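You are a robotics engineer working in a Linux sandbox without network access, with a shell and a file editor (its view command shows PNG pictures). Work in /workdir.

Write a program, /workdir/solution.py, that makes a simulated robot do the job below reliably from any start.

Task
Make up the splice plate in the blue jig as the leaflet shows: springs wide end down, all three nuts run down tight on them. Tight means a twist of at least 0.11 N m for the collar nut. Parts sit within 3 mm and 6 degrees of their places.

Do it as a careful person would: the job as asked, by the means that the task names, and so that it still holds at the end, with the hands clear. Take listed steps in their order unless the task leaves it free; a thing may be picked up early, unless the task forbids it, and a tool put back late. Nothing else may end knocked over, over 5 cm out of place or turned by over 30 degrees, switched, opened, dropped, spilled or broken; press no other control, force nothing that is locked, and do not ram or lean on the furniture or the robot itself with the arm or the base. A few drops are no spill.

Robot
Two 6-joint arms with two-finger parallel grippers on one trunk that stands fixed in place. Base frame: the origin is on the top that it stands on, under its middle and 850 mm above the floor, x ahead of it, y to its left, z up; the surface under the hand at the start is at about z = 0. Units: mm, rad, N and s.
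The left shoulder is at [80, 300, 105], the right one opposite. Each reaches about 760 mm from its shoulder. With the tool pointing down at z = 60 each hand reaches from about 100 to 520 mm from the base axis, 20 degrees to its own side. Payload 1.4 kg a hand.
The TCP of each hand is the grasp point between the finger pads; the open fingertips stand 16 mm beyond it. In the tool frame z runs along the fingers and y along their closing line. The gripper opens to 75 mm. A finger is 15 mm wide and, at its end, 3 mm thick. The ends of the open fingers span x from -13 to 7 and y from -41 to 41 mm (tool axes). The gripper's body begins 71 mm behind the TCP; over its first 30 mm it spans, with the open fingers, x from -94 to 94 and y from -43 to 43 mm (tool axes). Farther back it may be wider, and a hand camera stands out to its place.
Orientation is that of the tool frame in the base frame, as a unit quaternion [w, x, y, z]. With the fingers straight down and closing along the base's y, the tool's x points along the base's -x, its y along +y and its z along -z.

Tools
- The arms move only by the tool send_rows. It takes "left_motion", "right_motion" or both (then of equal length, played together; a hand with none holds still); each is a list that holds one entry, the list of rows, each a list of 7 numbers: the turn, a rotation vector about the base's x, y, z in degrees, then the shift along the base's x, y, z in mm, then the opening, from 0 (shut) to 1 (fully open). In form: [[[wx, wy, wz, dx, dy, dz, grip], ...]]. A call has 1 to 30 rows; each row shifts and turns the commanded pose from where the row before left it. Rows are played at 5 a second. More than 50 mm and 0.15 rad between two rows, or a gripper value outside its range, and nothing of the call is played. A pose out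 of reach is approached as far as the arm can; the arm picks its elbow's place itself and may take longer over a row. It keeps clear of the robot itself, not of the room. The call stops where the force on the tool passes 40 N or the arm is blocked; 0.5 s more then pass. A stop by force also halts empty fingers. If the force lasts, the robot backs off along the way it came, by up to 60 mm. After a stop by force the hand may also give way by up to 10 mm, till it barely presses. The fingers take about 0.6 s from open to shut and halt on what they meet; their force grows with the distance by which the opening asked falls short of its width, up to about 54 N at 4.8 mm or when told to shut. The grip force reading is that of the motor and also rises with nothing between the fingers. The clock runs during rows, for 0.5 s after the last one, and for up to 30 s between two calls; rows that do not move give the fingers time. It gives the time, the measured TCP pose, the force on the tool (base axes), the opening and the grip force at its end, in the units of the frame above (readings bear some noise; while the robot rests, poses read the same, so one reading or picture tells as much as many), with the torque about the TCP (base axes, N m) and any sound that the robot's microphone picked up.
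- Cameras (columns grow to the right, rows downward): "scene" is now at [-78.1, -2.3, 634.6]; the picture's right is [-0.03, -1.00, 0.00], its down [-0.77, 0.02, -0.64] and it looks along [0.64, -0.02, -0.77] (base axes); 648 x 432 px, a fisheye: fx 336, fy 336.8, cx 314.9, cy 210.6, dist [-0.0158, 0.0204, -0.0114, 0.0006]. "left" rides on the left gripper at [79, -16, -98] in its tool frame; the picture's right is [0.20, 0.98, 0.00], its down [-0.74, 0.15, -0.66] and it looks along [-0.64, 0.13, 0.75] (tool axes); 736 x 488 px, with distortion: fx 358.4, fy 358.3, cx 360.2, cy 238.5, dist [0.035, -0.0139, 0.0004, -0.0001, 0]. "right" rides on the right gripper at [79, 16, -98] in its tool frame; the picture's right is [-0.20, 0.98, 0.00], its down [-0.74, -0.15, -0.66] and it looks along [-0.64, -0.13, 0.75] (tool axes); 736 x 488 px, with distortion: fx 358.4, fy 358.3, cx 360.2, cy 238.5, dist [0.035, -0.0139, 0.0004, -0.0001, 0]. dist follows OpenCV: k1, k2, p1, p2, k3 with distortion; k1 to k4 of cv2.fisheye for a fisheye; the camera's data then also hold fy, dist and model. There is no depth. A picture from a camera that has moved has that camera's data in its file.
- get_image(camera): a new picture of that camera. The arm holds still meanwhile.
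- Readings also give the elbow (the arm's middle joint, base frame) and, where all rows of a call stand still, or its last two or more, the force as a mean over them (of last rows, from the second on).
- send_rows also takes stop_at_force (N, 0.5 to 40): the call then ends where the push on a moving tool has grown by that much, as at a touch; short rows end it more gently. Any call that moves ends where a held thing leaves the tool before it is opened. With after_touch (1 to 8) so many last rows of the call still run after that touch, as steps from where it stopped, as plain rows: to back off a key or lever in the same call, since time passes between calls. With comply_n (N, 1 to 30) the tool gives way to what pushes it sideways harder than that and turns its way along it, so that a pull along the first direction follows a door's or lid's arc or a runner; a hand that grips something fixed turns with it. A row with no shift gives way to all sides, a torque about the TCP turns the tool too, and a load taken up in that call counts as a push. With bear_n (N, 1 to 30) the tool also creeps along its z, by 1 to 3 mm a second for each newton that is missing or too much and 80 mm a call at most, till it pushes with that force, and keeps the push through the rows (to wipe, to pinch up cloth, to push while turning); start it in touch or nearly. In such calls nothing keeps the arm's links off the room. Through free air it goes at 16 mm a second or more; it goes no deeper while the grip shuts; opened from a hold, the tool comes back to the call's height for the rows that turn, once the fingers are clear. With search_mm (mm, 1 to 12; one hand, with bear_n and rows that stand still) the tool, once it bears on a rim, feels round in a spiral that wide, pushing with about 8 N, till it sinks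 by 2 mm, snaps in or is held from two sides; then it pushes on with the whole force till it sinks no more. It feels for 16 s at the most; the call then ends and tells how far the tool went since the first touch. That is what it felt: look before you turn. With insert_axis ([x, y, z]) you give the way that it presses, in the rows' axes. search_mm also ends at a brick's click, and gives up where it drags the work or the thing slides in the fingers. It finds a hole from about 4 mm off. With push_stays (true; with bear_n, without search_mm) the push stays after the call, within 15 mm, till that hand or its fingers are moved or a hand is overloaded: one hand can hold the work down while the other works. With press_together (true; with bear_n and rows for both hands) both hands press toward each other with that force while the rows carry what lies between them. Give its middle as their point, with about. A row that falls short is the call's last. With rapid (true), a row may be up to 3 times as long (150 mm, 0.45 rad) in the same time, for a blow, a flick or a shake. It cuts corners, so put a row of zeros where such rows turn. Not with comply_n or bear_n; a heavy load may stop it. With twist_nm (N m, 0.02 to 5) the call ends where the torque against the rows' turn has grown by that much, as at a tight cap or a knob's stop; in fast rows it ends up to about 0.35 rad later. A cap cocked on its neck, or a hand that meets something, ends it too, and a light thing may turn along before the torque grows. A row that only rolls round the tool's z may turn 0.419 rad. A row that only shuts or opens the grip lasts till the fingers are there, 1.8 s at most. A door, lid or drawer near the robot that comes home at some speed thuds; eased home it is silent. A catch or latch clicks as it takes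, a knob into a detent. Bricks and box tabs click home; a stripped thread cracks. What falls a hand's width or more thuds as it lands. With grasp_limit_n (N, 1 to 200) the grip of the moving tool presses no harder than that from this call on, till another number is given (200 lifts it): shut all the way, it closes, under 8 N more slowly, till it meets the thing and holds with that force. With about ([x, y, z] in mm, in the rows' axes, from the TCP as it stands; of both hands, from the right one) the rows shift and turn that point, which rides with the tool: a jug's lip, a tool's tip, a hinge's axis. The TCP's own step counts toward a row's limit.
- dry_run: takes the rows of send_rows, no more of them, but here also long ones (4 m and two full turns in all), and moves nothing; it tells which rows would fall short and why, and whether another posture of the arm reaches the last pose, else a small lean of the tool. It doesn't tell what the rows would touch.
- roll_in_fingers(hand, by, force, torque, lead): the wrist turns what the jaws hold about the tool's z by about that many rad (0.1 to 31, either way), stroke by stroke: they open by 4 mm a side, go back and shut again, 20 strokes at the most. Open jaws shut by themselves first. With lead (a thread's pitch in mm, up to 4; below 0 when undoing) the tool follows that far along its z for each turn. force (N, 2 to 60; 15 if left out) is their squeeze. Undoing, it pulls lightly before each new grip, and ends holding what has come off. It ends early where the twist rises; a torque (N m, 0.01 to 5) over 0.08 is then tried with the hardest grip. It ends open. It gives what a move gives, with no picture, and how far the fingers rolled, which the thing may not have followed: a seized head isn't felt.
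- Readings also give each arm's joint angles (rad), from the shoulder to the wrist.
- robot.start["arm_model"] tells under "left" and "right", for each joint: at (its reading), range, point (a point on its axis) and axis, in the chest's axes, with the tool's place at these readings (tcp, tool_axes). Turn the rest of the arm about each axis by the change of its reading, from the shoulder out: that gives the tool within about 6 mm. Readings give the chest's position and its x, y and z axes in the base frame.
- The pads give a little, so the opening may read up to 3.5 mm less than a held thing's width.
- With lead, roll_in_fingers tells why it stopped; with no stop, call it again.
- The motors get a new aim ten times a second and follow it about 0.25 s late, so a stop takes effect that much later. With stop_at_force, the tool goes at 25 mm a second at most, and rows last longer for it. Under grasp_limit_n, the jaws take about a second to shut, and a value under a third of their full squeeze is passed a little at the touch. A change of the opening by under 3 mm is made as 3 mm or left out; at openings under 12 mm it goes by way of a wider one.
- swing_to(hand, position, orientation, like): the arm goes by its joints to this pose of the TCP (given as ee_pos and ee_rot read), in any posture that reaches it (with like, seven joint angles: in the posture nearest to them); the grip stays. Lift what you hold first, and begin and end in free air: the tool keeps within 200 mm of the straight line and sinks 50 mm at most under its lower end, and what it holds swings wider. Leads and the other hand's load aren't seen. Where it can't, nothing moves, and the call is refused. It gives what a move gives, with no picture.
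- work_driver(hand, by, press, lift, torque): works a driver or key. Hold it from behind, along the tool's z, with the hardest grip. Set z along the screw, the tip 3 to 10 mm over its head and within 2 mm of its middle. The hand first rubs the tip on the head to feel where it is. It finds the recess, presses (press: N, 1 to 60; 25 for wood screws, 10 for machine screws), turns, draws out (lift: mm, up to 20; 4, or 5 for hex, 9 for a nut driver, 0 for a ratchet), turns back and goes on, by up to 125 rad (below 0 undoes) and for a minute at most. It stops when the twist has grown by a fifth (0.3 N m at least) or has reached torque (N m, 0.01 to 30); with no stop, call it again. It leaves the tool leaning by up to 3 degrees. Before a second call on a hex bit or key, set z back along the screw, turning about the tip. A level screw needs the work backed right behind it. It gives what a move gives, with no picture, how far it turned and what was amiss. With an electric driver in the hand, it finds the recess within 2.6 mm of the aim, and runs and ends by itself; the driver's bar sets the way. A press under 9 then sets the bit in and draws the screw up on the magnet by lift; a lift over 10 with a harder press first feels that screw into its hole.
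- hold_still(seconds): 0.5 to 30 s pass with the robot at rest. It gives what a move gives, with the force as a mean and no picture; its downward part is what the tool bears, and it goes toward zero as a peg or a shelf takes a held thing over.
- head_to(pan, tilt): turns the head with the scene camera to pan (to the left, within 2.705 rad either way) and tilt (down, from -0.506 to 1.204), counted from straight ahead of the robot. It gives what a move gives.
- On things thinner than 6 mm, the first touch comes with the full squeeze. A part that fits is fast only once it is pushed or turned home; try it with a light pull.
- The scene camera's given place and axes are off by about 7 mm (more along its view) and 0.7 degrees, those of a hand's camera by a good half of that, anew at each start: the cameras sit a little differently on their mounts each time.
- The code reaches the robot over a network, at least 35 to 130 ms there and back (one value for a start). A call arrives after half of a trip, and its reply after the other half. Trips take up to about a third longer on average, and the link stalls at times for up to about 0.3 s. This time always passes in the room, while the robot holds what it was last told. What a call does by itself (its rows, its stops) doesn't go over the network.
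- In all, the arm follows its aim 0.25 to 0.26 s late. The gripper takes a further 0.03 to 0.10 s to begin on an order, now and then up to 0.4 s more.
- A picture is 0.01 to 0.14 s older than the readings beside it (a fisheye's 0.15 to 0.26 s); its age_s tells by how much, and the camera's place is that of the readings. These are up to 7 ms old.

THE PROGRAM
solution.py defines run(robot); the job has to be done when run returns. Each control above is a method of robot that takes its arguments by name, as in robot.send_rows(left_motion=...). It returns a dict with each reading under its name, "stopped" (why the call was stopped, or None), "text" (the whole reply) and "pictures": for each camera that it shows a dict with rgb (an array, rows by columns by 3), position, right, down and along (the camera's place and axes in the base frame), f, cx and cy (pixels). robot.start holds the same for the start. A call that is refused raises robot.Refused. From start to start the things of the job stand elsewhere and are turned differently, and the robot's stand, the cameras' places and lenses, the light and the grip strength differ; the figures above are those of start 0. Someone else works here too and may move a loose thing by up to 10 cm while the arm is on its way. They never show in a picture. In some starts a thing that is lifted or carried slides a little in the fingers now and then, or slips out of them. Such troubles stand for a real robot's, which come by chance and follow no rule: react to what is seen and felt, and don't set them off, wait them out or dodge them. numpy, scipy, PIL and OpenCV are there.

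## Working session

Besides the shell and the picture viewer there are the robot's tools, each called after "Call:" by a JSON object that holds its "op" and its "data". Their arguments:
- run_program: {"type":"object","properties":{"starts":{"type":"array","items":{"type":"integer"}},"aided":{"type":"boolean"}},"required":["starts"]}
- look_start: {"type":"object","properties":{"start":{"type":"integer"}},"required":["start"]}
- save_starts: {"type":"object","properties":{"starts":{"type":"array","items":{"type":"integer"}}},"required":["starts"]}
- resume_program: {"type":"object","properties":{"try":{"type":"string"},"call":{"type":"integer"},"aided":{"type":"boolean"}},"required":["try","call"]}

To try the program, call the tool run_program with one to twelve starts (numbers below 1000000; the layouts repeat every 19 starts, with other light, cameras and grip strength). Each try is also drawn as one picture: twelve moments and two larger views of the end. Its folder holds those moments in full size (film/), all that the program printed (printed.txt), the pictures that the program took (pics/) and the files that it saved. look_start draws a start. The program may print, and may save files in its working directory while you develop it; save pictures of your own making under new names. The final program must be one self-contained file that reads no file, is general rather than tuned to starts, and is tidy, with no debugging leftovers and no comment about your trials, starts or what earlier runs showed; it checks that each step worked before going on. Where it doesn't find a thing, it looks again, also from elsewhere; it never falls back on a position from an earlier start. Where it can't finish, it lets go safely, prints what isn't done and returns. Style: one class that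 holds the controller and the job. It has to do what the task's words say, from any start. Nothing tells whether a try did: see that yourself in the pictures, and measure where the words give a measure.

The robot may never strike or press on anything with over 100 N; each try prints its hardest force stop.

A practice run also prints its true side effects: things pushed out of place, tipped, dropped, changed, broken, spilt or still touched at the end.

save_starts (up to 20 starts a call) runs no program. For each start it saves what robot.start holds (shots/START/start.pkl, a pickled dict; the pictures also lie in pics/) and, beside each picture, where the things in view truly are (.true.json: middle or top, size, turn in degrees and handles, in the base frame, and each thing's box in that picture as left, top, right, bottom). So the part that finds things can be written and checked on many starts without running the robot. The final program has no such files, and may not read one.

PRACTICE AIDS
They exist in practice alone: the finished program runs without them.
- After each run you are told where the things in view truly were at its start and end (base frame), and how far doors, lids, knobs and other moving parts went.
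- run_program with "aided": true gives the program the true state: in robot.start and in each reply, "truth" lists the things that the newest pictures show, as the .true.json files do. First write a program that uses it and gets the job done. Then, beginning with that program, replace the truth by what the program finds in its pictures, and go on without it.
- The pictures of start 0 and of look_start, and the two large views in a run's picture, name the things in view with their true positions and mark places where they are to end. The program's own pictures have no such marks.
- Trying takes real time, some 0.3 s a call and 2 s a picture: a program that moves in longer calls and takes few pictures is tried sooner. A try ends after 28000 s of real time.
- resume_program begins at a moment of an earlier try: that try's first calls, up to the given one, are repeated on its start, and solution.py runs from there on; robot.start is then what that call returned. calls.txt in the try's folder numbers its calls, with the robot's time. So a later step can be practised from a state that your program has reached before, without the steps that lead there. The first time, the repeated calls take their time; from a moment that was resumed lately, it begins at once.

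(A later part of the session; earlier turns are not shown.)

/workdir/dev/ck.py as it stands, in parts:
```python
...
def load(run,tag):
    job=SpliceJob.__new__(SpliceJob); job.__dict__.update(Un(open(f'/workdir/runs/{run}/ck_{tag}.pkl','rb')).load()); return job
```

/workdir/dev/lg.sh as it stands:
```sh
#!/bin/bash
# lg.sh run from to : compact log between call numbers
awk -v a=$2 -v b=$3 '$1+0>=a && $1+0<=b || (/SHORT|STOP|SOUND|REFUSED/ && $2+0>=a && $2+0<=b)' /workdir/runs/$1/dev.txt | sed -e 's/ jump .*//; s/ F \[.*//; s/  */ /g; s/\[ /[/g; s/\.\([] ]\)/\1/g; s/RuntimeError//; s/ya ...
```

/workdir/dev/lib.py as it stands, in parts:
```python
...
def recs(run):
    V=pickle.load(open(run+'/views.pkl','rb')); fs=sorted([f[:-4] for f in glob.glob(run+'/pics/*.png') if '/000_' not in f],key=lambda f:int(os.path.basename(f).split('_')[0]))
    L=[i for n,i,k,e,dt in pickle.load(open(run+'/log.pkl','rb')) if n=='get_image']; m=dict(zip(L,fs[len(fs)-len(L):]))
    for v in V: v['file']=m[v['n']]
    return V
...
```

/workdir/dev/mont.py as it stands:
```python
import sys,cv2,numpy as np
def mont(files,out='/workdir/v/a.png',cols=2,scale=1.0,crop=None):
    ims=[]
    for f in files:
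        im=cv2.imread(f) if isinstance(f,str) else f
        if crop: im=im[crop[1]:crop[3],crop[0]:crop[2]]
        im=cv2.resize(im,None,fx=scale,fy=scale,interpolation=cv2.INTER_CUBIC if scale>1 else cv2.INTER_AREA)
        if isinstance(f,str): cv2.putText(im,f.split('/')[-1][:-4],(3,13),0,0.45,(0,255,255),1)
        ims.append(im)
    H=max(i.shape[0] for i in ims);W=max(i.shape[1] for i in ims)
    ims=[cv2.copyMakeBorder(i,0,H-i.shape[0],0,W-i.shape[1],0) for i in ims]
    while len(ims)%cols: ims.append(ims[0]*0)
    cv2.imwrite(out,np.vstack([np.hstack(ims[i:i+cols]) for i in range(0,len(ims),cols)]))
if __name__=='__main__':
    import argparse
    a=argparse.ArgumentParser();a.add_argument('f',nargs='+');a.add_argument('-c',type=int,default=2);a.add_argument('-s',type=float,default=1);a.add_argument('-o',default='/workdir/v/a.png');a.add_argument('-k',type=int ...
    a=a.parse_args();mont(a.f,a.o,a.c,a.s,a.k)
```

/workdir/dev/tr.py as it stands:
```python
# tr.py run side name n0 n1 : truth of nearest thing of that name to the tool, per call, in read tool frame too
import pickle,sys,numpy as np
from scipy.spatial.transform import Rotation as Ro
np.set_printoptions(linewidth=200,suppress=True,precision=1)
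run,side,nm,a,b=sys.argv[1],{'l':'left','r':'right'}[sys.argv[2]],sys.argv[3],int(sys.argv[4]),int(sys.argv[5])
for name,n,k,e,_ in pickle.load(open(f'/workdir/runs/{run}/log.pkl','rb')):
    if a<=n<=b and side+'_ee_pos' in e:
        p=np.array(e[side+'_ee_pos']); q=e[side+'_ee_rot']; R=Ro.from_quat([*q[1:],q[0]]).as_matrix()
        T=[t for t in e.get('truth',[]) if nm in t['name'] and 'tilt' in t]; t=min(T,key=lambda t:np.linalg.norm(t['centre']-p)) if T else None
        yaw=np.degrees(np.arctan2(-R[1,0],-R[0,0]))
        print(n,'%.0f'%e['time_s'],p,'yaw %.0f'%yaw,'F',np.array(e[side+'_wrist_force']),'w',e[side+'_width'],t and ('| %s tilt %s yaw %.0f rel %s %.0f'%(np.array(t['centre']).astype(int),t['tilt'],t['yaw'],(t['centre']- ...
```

View /workdir/runs/016_start90/film.png

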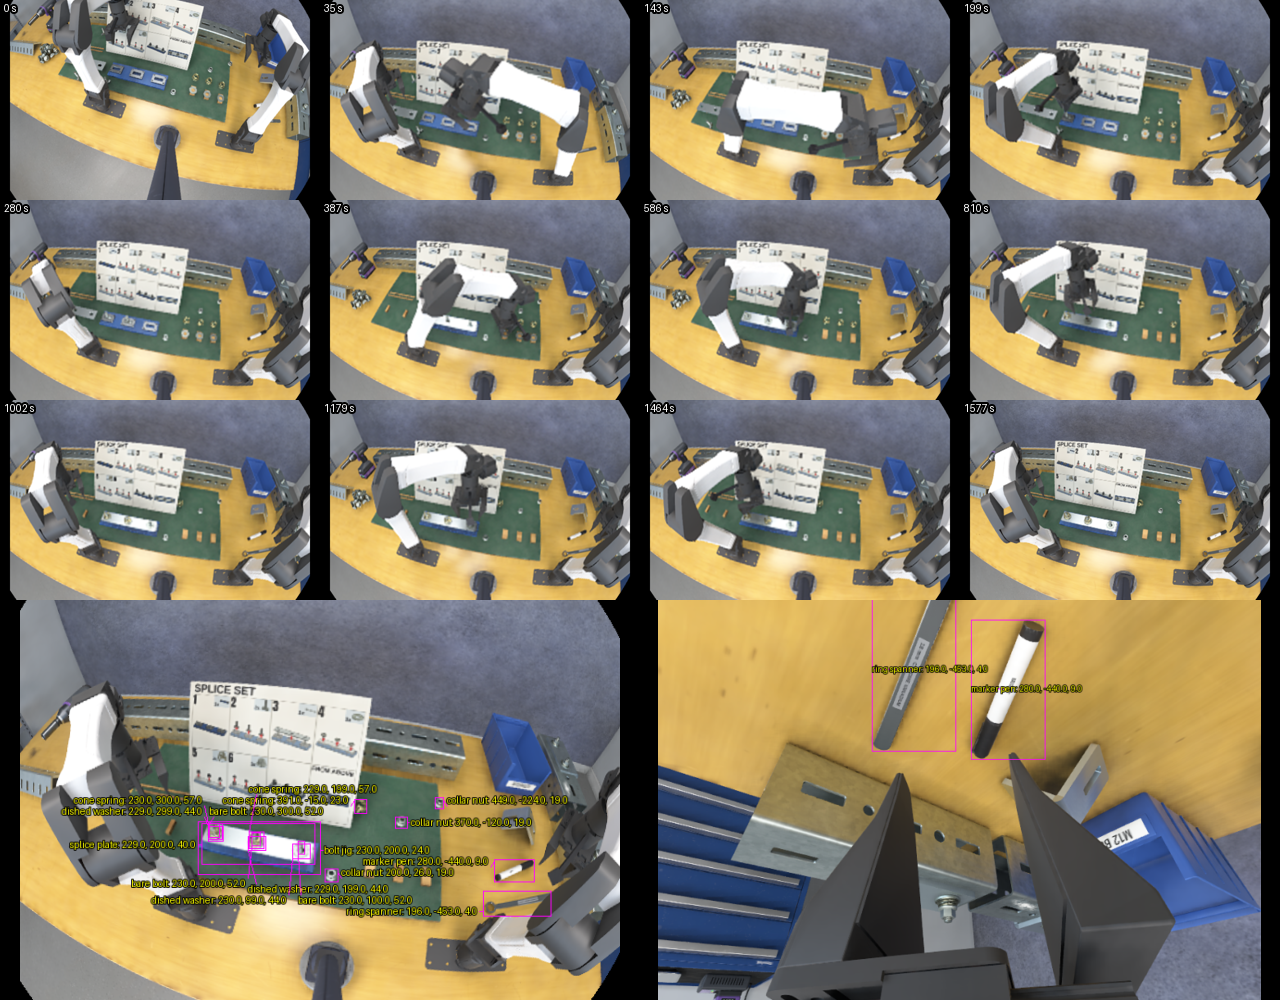

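```bash
cd /workdir/dev; ./lg.sh 016_start90 600 706 | cut -c1-200 | head -70; cat zoom.py; cat show.py
```

```text
 602 t849 adv 5 short 2.1 miss [1.2 4.4 6.7]
 609 t857 let go spring [-0.8 -1.9 57.4] lean 0.6 yaw 0 | true [-1 -3 57] tilt 0 yaw -38
 610 t857 seat 0.68 spring [-0.6 -3.7 57 ] lean 0.1 yaw -43 | true [-1 -3 57] tilt 0 yaw -38
 615 t873 seat 0.72 spring [-0.3 -2.6 57 ] lean 0.1 yaw -44 | true [-1 -3 57] tilt 0 yaw -38
 617 t878 seat 0.51 spring [-0.1 -2.3 57 ] lean 0.2 yaw -136 | true [-1 -3 57] tilt 0 yaw -38
 617 t878 merged 0.72 spring [-0.3 -3 57 ] lean 0.1 yaw -44 | true [-1 -3 57] tilt 0 yaw -38
 617 t878 ATTEMPT spring 0.0 cpu 96
 617 t878 PINCH spring [-0.3 -3 57 ] lean 0.1 yaw -44 | true [-1 -3 57] tilt 0 yaw -38
 626 t886 adv 5 short 0.6 miss [-0.2 -0 0.6]
 631 t893 seat 0.50 spring [-0.3 -0.9 57 ] lean 0.1 yaw 136 | true [-1 -1 57] tilt 0 yaw -36
 633 t898 seat 0.74 spring [-0.6 -0.9 57 ] lean 0.1 yaw -44 | true [-1 -1 57] tilt 0 yaw -36
 635 t903 seat 0.52 spring [-0.1 -0.1 57 ] lean 0.1 yaw -91 | true [-1 -1 57] tilt 0 yaw -36
 635 t903 merged 0.74 spring [-0.6 -0.9 57 ] lean 0.1 yaw -44 | true [-1 -1 57] tilt 0 yaw -36
 635 t903 FITTED spring 0.0 [(plate, [-1, 0, 40], 0, 90), (bolt, [0, 0, 52], 0, -90), (washer, [-1, -1, 44], 0, -149), (spring, [-1, -1, 57], 0, -36)]
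 639 t911 seat 0.64 washer [0.5 -101.5 44.5] lean 0.1 yaw 90 | true [0 -101 44] tilt 0 yaw 75
 641 t916 seat 0.45 washer [0.6 -100.8 44.5] lean 0.1 yaw 90 | true [0 -101 44] tilt 0 yaw 75
 643 t920 seat 0.49 washer [1 -101.2 44.5] lean 0.0 yaw 90 | true [0 -101 44] tilt 0 yaw 75
 643 t920 merged 0.64 washer [0.6 -100.9 44.5] lean 0.1 yaw 90 | true [0 -101 44] tilt 0 yaw 75
 643 t920 ATTEMPT spring -100.0 cpu 97
 645 t924 locate 0.78 spring [150.2 -222.5 21.5] lean 0.3 yaw -91 | true [153 -221 23] tilt 0 yaw -110
 645 t924 plan spring -100.0 (right, lean, 45, lvl, 8, bite, 5, open, 41, give, 4.5, relay)
 648 t940 locate 0.56 spring [152.6 -214.4 21.2] lean 0.0 yaw -91 | true [153 -221 23] tilt 0 yaw -110
 648 t940 plan spring -100.0 (right, lean, 50, lvl, 8, bite, 5, open, 49, give, 7.0, relay)
 650 t950 locate 0.56 spring [152.6 -214.4 21.2] lean 0.0 yaw -91 | true [153 -221 23] tilt 0 yaw -110
 652 t951 locate 0.56 spring [152.6 -214.4 21.2] lean 0.0 yaw -91 | true [153 -221 23] tilt 0 yaw -110
 658 t956 adv 6 short -0.0 miss [0.9 0.5 0.5]
 659 t959 width 31.4
 STOP 660 send_rows stopped in row 5 (right hand): the held thing left the tool; the commanded pose is now the measured one
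 660 t961 TROUBLE (the spring slipped out of the fingers) [attempt, bring, lift, glide, play]
 666 t975 seat 0.49 plate [-0.5 -0.9 40 ] lean 0.2 yaw 90 | true [-1 0 40] tilt 0 yaw 90
 668 t978 seat 0.69 plate [-0.3 0.2 40 ] lean 0.2 yaw 90 | true [-1 0 40] tilt 0 yaw 90
 670 t981 seat 0.66 plate [-0.3 -0.4 40 ] lean 0.2 yaw 90 | true [-1 0 40] tilt 0 yaw 90
 670 t981 merged 0.69 plate [-0.5 -0.3 40 ] lean 0.2 yaw 90 | true [-1 0 40] tilt 0 yaw 90
 672 t985 seat 0.60 washer [0.5 -101.4 44.5] lean 0.1 yaw 90 | true [0 -101 44] tilt 0 yaw 75
 674 t990 seat 0.50 washer [0.4 -100.8 44.5] lean 0.2 yaw 90 | true [0 -101 44] tilt 0 yaw 75
 674 t990 merged 0.60 washer [0.6 -100.8 44.5] lean 0.1 yaw 90 | true [0 -101 44] tilt 0 yaw 75
 674 t990 ATTEMPT spring -100.0 cpu 111
 674 t990 search {} [spring]
 681 t1006 note 0.43 nut [158.5 -216.3 28.5] lean 138.5 yaw 160 | true [140 -320 19] tilt 0 yaw -90
 689 t1020 note 0.45 spring [157.6 -221.9 28.4] lean 27.0 yaw -152 | true [161 -215 23] tilt 0 yaw -95
 689 t1020 searched; missing []
 689 t1020 plan spring -100.0 (right, lean, -15, lvl, 8, bite, 5, open, 49, give, 7.0, relay)
 692 t1035 locate 0.80 spring [160.1 -212.1 28.4] lean 27.3 yaw -145 | true [161 -215 23] tilt 0 yaw -95
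 692 t1035 plan spring -100.0 None
 692 t1035 plan spring -100.0 None
 692 t1035 plan spring -100.0 None
 692 t1035 TROUBLE (the spring cannot be gripped where it lies) [attempt, bring, approach]
 698 t1064 seat 0.49 plate [-0.6 -1.1 40 ] lean 0.2 yaw 90 | true [-1 0 40] tilt 0 yaw 90
 700 t1067 seat 0.72 plate [-0.2 0.2 40 ] lean 0.4 yaw 90 | true [-1 0 40] tilt 0 yaw 90
 702 t1070 seat 0.69 plate [-0.4 0.4 40 ] lean 0.1 yaw 90 | true [-1 0 40] tilt 0 yaw 90
 702 t1070 merged 0.72 plate [-0.2 0.3 40 ] lean 0.4 yaw 90 | true [-1 0 40] tilt 0 yaw 90
 704 t1074 seat 0.65 washer [0.6 -101.4 44.5] lean 0.1 yaw 90 | true [0 -101 44] tilt 0 yaw 75
 706 t1079 seat 0.46 washer [0.6 -100.7 44.5] lean 0.1 yaw 90 | true [0 -101 44] tilt 0 yaw 75
 706 t1079 merged 0.65 washer [0.7 -100.8 44.5] lean 0.1 yaw 90 | true [0 -101 44] tilt 0 yaw 75
 706 t1079 ATTEMPT spring -100.0 cpu 141
 706 t1079 plan spring -100.0 None
 706 t1079 plan spring -100.0 None
 706 t1079 TROUBLE (the spring cannot be gripped where it lies) [attempt, bring, approach]
# zoom.py run:n[:what] ... : zoomed crops round the held thing / nearest loose thing; top plain, bottom with model
from lib import *
ims=[];ims2=[]
for a in sys.argv[1:]:
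    run,n=a.split(':'); run=glob.glob(f'/workdir/runs/*{run}')[-1] if '_' in run else sorted(glob.glob(f'/workdir/runs/*_start{run}'))[-1]
    V=recs(run); i=[r['n'] for r in V].index(int(n)); r=V[i]; v=loadview(r)
    if r['held']: k,p=BYNAME[r['held'][0]],r['tool']@r['held'][1]
    else:
        k,p=min(r['loose']+r['fitted'],key=lambda t:np.linalg.norm(middle(BYNAME[t[0]],t[1])-apply(r['tool'],[0,0,50]))); k=BYNAME[k]
    E=part_edges(v,k,p); uv=project(v,E[:,:3]); c=(uv.min(0)+uv.max(0))/2; h=(uv.max(0)-uv.min(0)).max()/2+18; b=[*(c-h),*(c+h)]
    ims.append(overlay(v,E[:0],box=b,size=360)); ims2.append(overlay(v,E,box=b,size=360)); cv2.putText(ims[-1],a,(3,13),0,.45,(0,255,255),1)
mont(ims+ims2,cols=len(ims))
# show.py run n n ... : pictures of calls n with what the program believed (fixtures cyan, things red)
from lib import *
import argparse
a=argparse.ArgumentParser(); a.add_argument('run'); a.add_argument('n',nargs='+',type=int); a.add_argument('-z',action='store_true'); a.add_argument('-s',type=float,default=.66); a.add_argument('-c',type=int,default=3); a.add_argument('-p',action='store_true'); a=a.parse_args()
V={r['n']:r for r in recs('/workdir/runs/'+a.run)}; ims=[]
for n in a.n:
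    r=V[n]; v=loadview(r)
    E=[board_edges(),jig_edges()]+[part_edges(v,BYNAME[k],p) for k,p in r['fitted']+r.get('loose',[])]
    if r['held']: E.append(part_edges(v,BYNAME[r['held'][0]],r['tool']@r['held'][1]))
    E=np.vstack(E)[:0 if a.p else None]
    if a.z:
        c=project(v,apply(r['tool'],[0,0,30])); im=overlay(v,E,box=[c[0]-120,c[1]-140,c[0]+120,c[1]+100],size=int(736*a.s))
    else: im=overlay(v,E,k=a.s,box=[0,0,736,488])
    cv2.putText(im,str(n),(3,13),0,.45,(0,255,255),1); ims.append(im)
mont(ims,cols=min(a.c,len(ims)))
```

```bash
cd /workdir/dev; sed -i 's/jig_edges()/jig_edges(v.pose[:3,3])/' show.py; OMP_NUM_THREADS=1 python show.py 016_start90 645 648 650 652 689 692 -s .62; grep -n "spring" ../runs/016_start90/dev.txt | head -30 | cut -c1-170; python - <<'E'
import pickle,numpy as np
last=None
for name,n,k,e,_ in pickle.load(open('/workdir/runs/016_start90/log.pkl','rb')):
    T=[(t['name'],tuple(t['centre'])) for t in e.get('truth',[]) if t['name']=='cone spring' and t['centre'][2]<40]
    s=sorted(set(np.round(np.array(c)-[230,200,0]).astype(int).tolist().__str__() for _,c in T))
    if T and s!=last and n<700: print(n,s); last=s
E
```

```text
3:  22 t43 search {} ['bolt', 'plate', 'washer', 'spring', 'nut']
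12:  38 t98  note 0.75 spring [  70.8 -255.2   22.9] lean 0.1 yaw -73 | true [  70. -255.   23.] tilt 0 yaw -90.0
14:  38 t98  note 0.62 spring [  71.5 -321.1   22.9] lean 0.1 yaw 177 | true [  70. -320.   23.] tilt 0 yaw -90.0
15:  38 t98  note 0.49 spring [  70.2 -385.7   23.1] lean 0.7 yaw -93 | true [  70. -385.   23.] tilt 0 yaw -90.0
20:  41 t128  note 0.85 spring [  68.2 -385.2   23.3] lean 1.9 yaw -81 | true [  70. -385.   23.] tilt 0 yaw -90.0
184:CHECKPOINT spring100 441
192: 451 t621 ATTEMPT spring 100.0 cpu 82
193: 451 t621  plan spring 100.0 ('left', 'lean', 0, 'lvl', 8, 'bite', 5, 'open', 49, 'give', 0.0, 'direct')
194: 453 t626  FORGET 0.75 spring [  70.8 -255.2   22.9] lean 0.1 yaw -73 | true [  70. -320.   23.] tilt 0 yaw -90.0
195: 453 t626 TROUBLE RuntimeError('the spring is no longer where it was seen') ['attempt', 'bring', 'approach', 'locate', 'locate']
204: 466 t649 ATTEMPT spring 100.0 cpu 85
205: 466 t649 search {} ['spring']
206: 468 t654  note 0.51 spring [ 155.2 -237.9   22.9] lean 0.1 yaw -74 | true [ 154. -238.   23.] tilt 0 yaw -94.0
208: 468 t654  plan spring 100.0 ('right', 'lean', 45, 'lvl', 8, 'bite', 5, 'open', 49, 'give', 0.0, 'relay')
209: 471 t670  locate 0.59 spring [ 150.3 -235.3   22.9] lean 0.2 yaw -55 | true [ 154. -238.   23.] tilt 0 yaw -94.0
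210: 473 t673  locate 0.59 spring [ 149.9 -236.    21.9] lean 0.1 yaw -89 | true [ 154. -238.   23.] tilt 0 yaw -94.0
213: 480 t682 TROUBLE RuntimeError('the fingers closed badly on the spring') ['attempt', 'bring', 'take', 'take', 'close_on']
221: 494 t710 ATTEMPT spring 100.0 cpu 91
222: 494 t710  plan spring 100.0 ('left', 'lean', 0, 'lvl', 8, 'bite', 5, 'open', 49, 'give', 0.0, 'direct')
223: 497 t720  locate 0.82 spring [  69.7 -320.8   22.7] lean 0.3 yaw -1 | true [  70. -320.   23.] tilt 0 yaw -90.0
224: 499 t722  locate 0.82 spring [  69.5 -320.8   22.3] lean 0.1 yaw -8 | true [  70. -320.   23.] tilt 0 yaw -90.0
227: 509 t738  load 0.71 d [-2.  0.  0.  0. -1.  0.] spring [  5.4 103.8 122.2] lean 1.4 yaw 164 | true [  3. 103. 125.] tilt 1 yaw 82.0 jump [ 0.2  0.4 -0.2]
230: 515 t742  load 0.71 d [-0.  0.  0. -0. -0. -0.] spring [ 0.8 99.6 96.4] lean 0.2 yaw 165 | true [-2. 99. 99.] tilt 1 yaw 83.0 jump [-0.2  0.4  0.1]
233: 527 t751  load 0.64 d [ 0.  0. -0. -0.  0. -0.] spring [ 0.6 99.5 62. ] lean 0.3 yaw 165 | true [-2. 99. 65.] tilt 1 yaw 77.0 jump [ 0.1 -0.5 -0.4]
235: 532 t758  let go spring [  0.2 100.3  59.5] lean 0.1 yaw 165 | true [-1. 99. 57.] tilt 0 yaw 77.0
236: 533 t758  seat 0.52 spring [-1.9 99.6 57. ] lean 0.2 yaw 90 | true [-1. 99. 57.] tilt 0 yaw 77.0
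237: 535 t761  seat 0.66 spring [-1.  99.9 57. ] lean 0.0 yaw 89 | true [-1. 99. 57.] tilt 0 yaw 77.0
238: 537 t766  seat 0.66 spring [-1.  99.7 57. ] lean 0.3 yaw 136 | true [-1. 99. 57.] tilt 0 yaw 77.0
239: 537 t766  merged 0.66 spring [-1.  99.9 57. ] lean 0.3 yaw 136 | true [-1. 99. 57.] tilt 0 yaw 77.0
240: 537 t766 ATTEMPT spring 100.0 cpu 93
1 ['[70, -255, 23]', '[70, -320, 23]', '[70, -385, 23]']
452 ['[132, -242, 23]', '[70, -320, 23]', '[70, -385, 23]']
453 ['[143, -240, 23]', '[70, -320, 23]', '[70, -385, 23]']
454 ['[154, -238, 23]', '[70, -320, 23]', '[70, -385, 23]']
480 ['[153, -221, 23]', '[70, -320, 23]', '[70, -385, 23]']
505 ['[153, -221, 23]', '[70, -321, 24]', '[70, -385, 23]']
506 ['[153, -221, 23]', '[70, -385, 23]']
576 ['[153, -221, 23]', '[71, -386, 23]']
577 ['[153, -221, 23]']
659 ['[156, -220, 23]']
660 ['[159, -210, 28]']
661 ['[161, -215, 23]']
```

View /workdir/v/a.png

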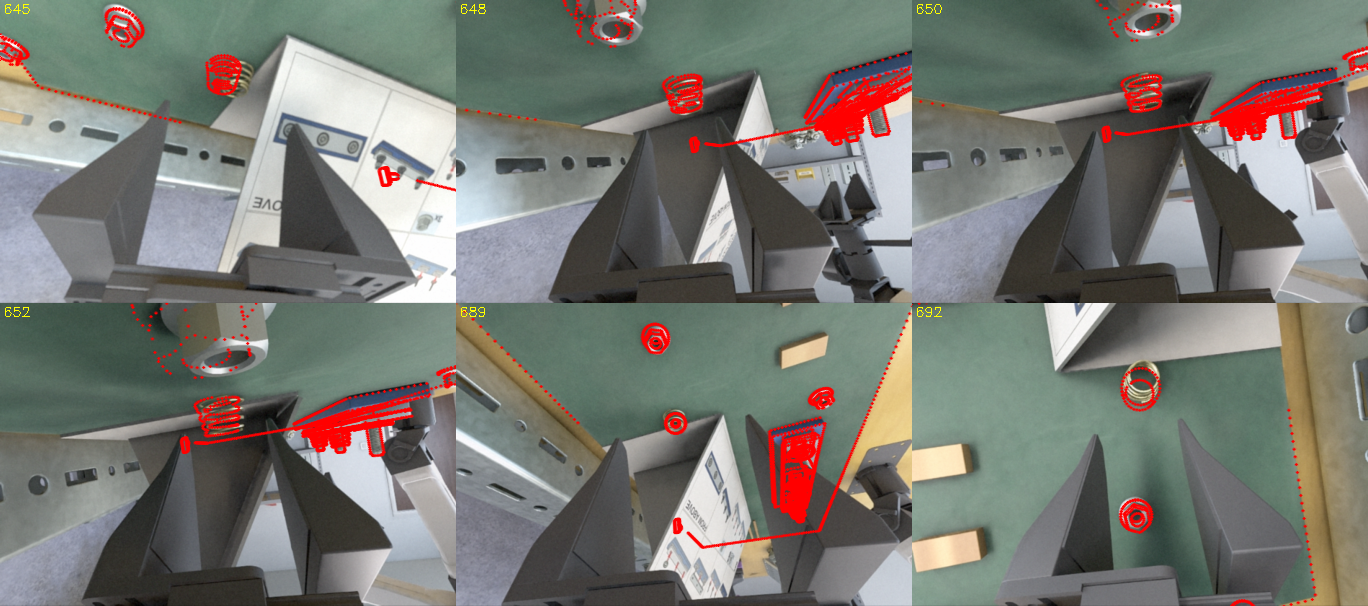

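```bash
cd /workdir/dev; ./lg.sh 016_start90 468 481; python tr.py 016_start90 r spring 470 482; python tr.py 016_start90 r spring 652 661; OMP_NUM_THREADS=1 python show.py 016_start90 468 471 473 -s .62 -p; cp ../v/a.png ../v/b.png; python - <<'E'
from lib import *
for r in recs('/workdir/runs/016_start90'):
    if r['n'] in (468,471,473,645,648,650,652): print(r['n'],r['tool'][:3,3],r['tool'][:3,2],r['tool'][:3,1],'jump',r['jump'],r['anchored'])
E
```

```text
 468 t654 note 0.51 spring [155.2 -237.9 22.9] lean 0.1 yaw -74 | true [154 -238 23] tilt 0 yaw -94
 468 t654 searched; missing []
 468 t654 plan spring 100.0 (right, lean, 45, lvl, 8, bite, 5, open, 49, give, 0.0, relay)
 471 t670 locate 0.59 spring [150.3 -235.3 22.9] lean 0.2 yaw -55 | true [154 -238 23] tilt 0 yaw -94
 473 t673 locate 0.59 spring [149.9 -236 21.9] lean 0.1 yaw -89 | true [154 -238 23] tilt 0 yaw -94
 479 t678 adv 6 short -0.4 miss [0.3 -0.3 -0.9]
 480 t682 width 0.0
 480 t682 TROUBLE (the fingers closed badly on the spring) [attempt, bring, take, take, close_on]
470 670 [389.7 -90.3  75.5] yaw 90 F [ 0.1 -0.5  2.8] w 48.5 | [384 -38  23] tilt 0 yaw -94 rel [ 2.   4.3 74.2] 176 
472 673 [382.9 -63.   52.4] yaw 92 F [ 0.4 -1.4  2.2] w 48.5 | [384 -38  23] tilt 0 yaw -94 rel [ 4.6 -1.7 38.3] 174 
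474 674 [382.  -59.5  46.3] yaw 92 F [-0.9 -1.1  1.4] w 48.5 | [384 -38  23] tilt 0 yaw -94 rel [ 2.4 -2.5 31.6] 174 
475 675 [381.2 -53.9  38.8] yaw 91 F [-1.5 -0.4  1.3] w 48.5 | [384 -38  23] tilt 0 yaw -94 rel [ 0.7 -3.1 22.4] 175 
476 675 [381.3 -52.3  35.9] yaw 91 F [-3.4 -2.2  0.4] w 48.5 | [384 -38  23] tilt 0 yaw -94 rel [-0.5 -3.  19.2] 175 
477 676 [382.2 -49.4  34.9] yaw 91 F [1.  0.3 1. ] w 48.5 | [384 -38  23] tilt 0 yaw -94 rel [ 0.7 -2.  16.4] 175 
478 677 [383.7 -48.7  34.5] yaw 91 F [ 1.4 -0.2  2.1] w 48.5 | [384 -38  23] tilt 0 yaw -94 rel [ 0.9 -0.3 15.7] 175 
479 678 [382.3 -48.2  32.4] yaw 91 F [-2.3 -1.3  0.9] w 48.5 | [384 -38  23] tilt 0 yaw -94 rel [-0.3 -1.8 13.9] 175 
480 682 [383.4 -48.4  32.7] yaw 91 F [ 0.7 -0.1  0.7] w 0.0 | [383 -21  23] tilt 0 yaw -110 rel [-12.    0.1  26.5] 159 
481 683 [382.9 -47.9  32.6] yaw 91 F [1.  0.3 1.5] w 11.8 | [383 -21  23] tilt 0 yaw -110 rel [-11.7  -0.4  26. ] 159 
482 685 [386.2 -65.3  47. ] yaw 90 F [-0.8  1.3 -1.7] w 11.8 | [383 -21  23] tilt 0 yaw -110 rel [-13.8   3.3  48.5] 160 
653 952 [379.9 -41.3  42.3] yaw 90 F [ 1.1 -0.3  1.6] w 48.8 | [383 -21  23] tilt 0 yaw -110 rel [ 2.6 -3.4 27.9] 160 
654 953 [382.6 -35.2  38. ] yaw 90 F [-2.  -1.9  0.4] w 48.8 | [383 -21  23] tilt 0 yaw -110 rel [ 3.  -0.3 20.4] 160 
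655 954 [383.5 -32.8  35.3] yaw 89 F [-0.9 -0.9  0.9] w 48.8 | [383 -21  23] tilt 0 yaw -110 rel [ 2.4  0.6 16.9] 161 
656 954 [383.9 -30.1  33.1] yaw 89 F [-1.  -1.6  0.8] w 48.8 | [383 -21  23] tilt 0 yaw -110 rel [ 2.3  1.  13.4] 161 
657 955 [384.9 -28.4  33.3] yaw 90 F [ 0.1 -1.2  2.4] w 48.8 | [383 -21  23] tilt 0 yaw -110 rel [ 3.6  2.1 12.1] 160 
658 956 [384.6 -27.4  32.3] yaw 90 F [ 0.2 -0.7  2.3] w 48.8 | [383 -21  23] tilt 0 yaw -110 rel [ 3.4  1.8 10.8] 160 
659 959 [384.8 -27.1  31.2] yaw 90 F [ 1.7 -0.7  2.4] w 31.4 | [386 -20  23] tilt 1 yaw -112 rel [ 2.  -1.  10.7] 158 
660 961 [387.4 -26.2  53. ] yaw 90 F [-0.4 -2.7  2.2] w 10.0 | [389 -10  28] tilt 25 yaw -108 rel [ 9.6 -0.9 28.2] 162 stopped in row 5 (right hand): the held thing left the tool; the commanded pose is now the measured one
661 962 [387.6 -26.4  53.1] yaw 90 F [-0.7  0.2 -0.1] w 21.5 | [391 -15  23] tilt 0 yaw -95 rel [16.6 -2.7 27.6] 175 
468 [  57.64 -199.41  167.36] [ 0.11 -0.15 -0.98] [ 0.81  0.59 -0.  ] jump [ 0.05  0.26  0.67 -0.09 -0.6  -0.27] False
471 [ 157.13 -289.15   73.7 ] [-0.01  0.71 -0.71] [-1.   -0.    0.02] jump [ 0.74  1.96  1.94  0.57  0.01 -0.23] True
473 [ 150.59 -262.63   49.81] [-0.01  0.71 -0.7 ] [-1.   -0.02 -0.  ] jump [-0.11 -0.5  -0.97 -0.35  0.14 -0.05] True
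645 [  95.22 -241.56  104.88] [ 0.48  0.1  -0.87] [-0.19  0.98  0.  ] jump [-0.02 -0.45  0.47 -0.17 -0.13 -0.13] False
648 [ 137.53 -273.25   70.93] [ 0.19  0.67 -0.72] [-0.96  0.29  0.02] jump [ 0.24 -0.39  1.37  0.06 -0.05 -0.32] True
650 [ 155.09 -268.19   63.98] [ 0.03  0.77 -0.64] [-1.    0.03 -0.01] jump [ 0.94  0.37 -0.75  0.02  0.24  0.02] True
652 [ 148.17 -245.79   46.76] [-0.    0.77 -0.64] [-1. -0.  0.] jump [-0.27  0.13  0.27 -0.3   0.06  0.02] True
```

View /workdir/v/b.png

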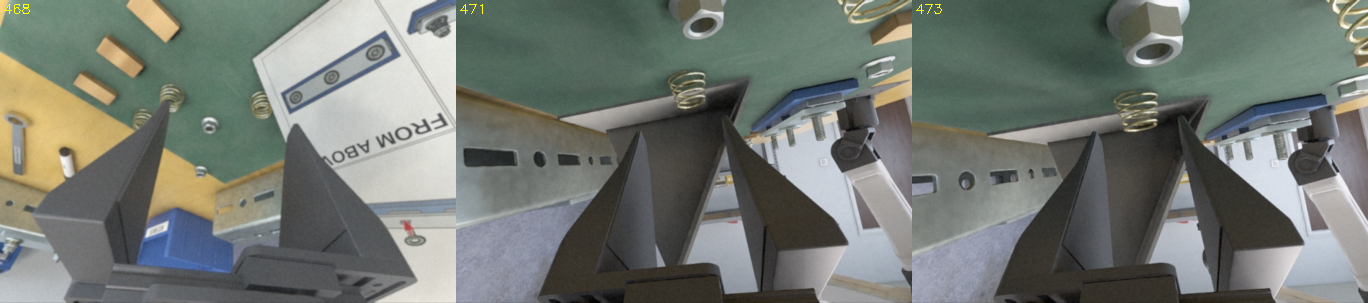

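```bash
cd /workdir; ls; ls runs | tail -20; wc -l src/*.py; cat dev/build.sh
```

```text
dev
pics
runs
shots
solution.py
src
start0
v
015_start62
015_start64
015_start65
015_start68
015_start70
015_start73
015_start74
015_start75
016_start76
016_start77
016_start78
016_start79
016_start80
016_start81
016_start84
016_start87
016_start89
016_start90
016_start92
016_start94
    83 src/10_geometry.py
   198 src/20_shapes.py
   192 src/25_parts.py
   247 src/30_vision.py
   174 src/35_recognise.py
    72 src/40_arm.py
   144 src/50_job.py
    92 src/55_motion.py
   222 src/60_plan.py
   166 src/65_moves.py
   107 src/70_measure.py
   205 src/75_handle.py
    73 src/80_nuts.py
   141 src/85_job.py
  2116 total
#!/bin/bash
# build.sh [experiment file]: concatenates src (+ experiment) into solution.py
cd /workdir
cat src/*.py > /tmp/sol.py
if [ -n "$1" ]; then cat dev/devjob.py "$1" >> /tmp/sol.py; fi
python -c "import ast;ast.parse(open('/tmp/sol.py').read())" && cp /tmp/sol.py solution.py && wc -l solution.py
```

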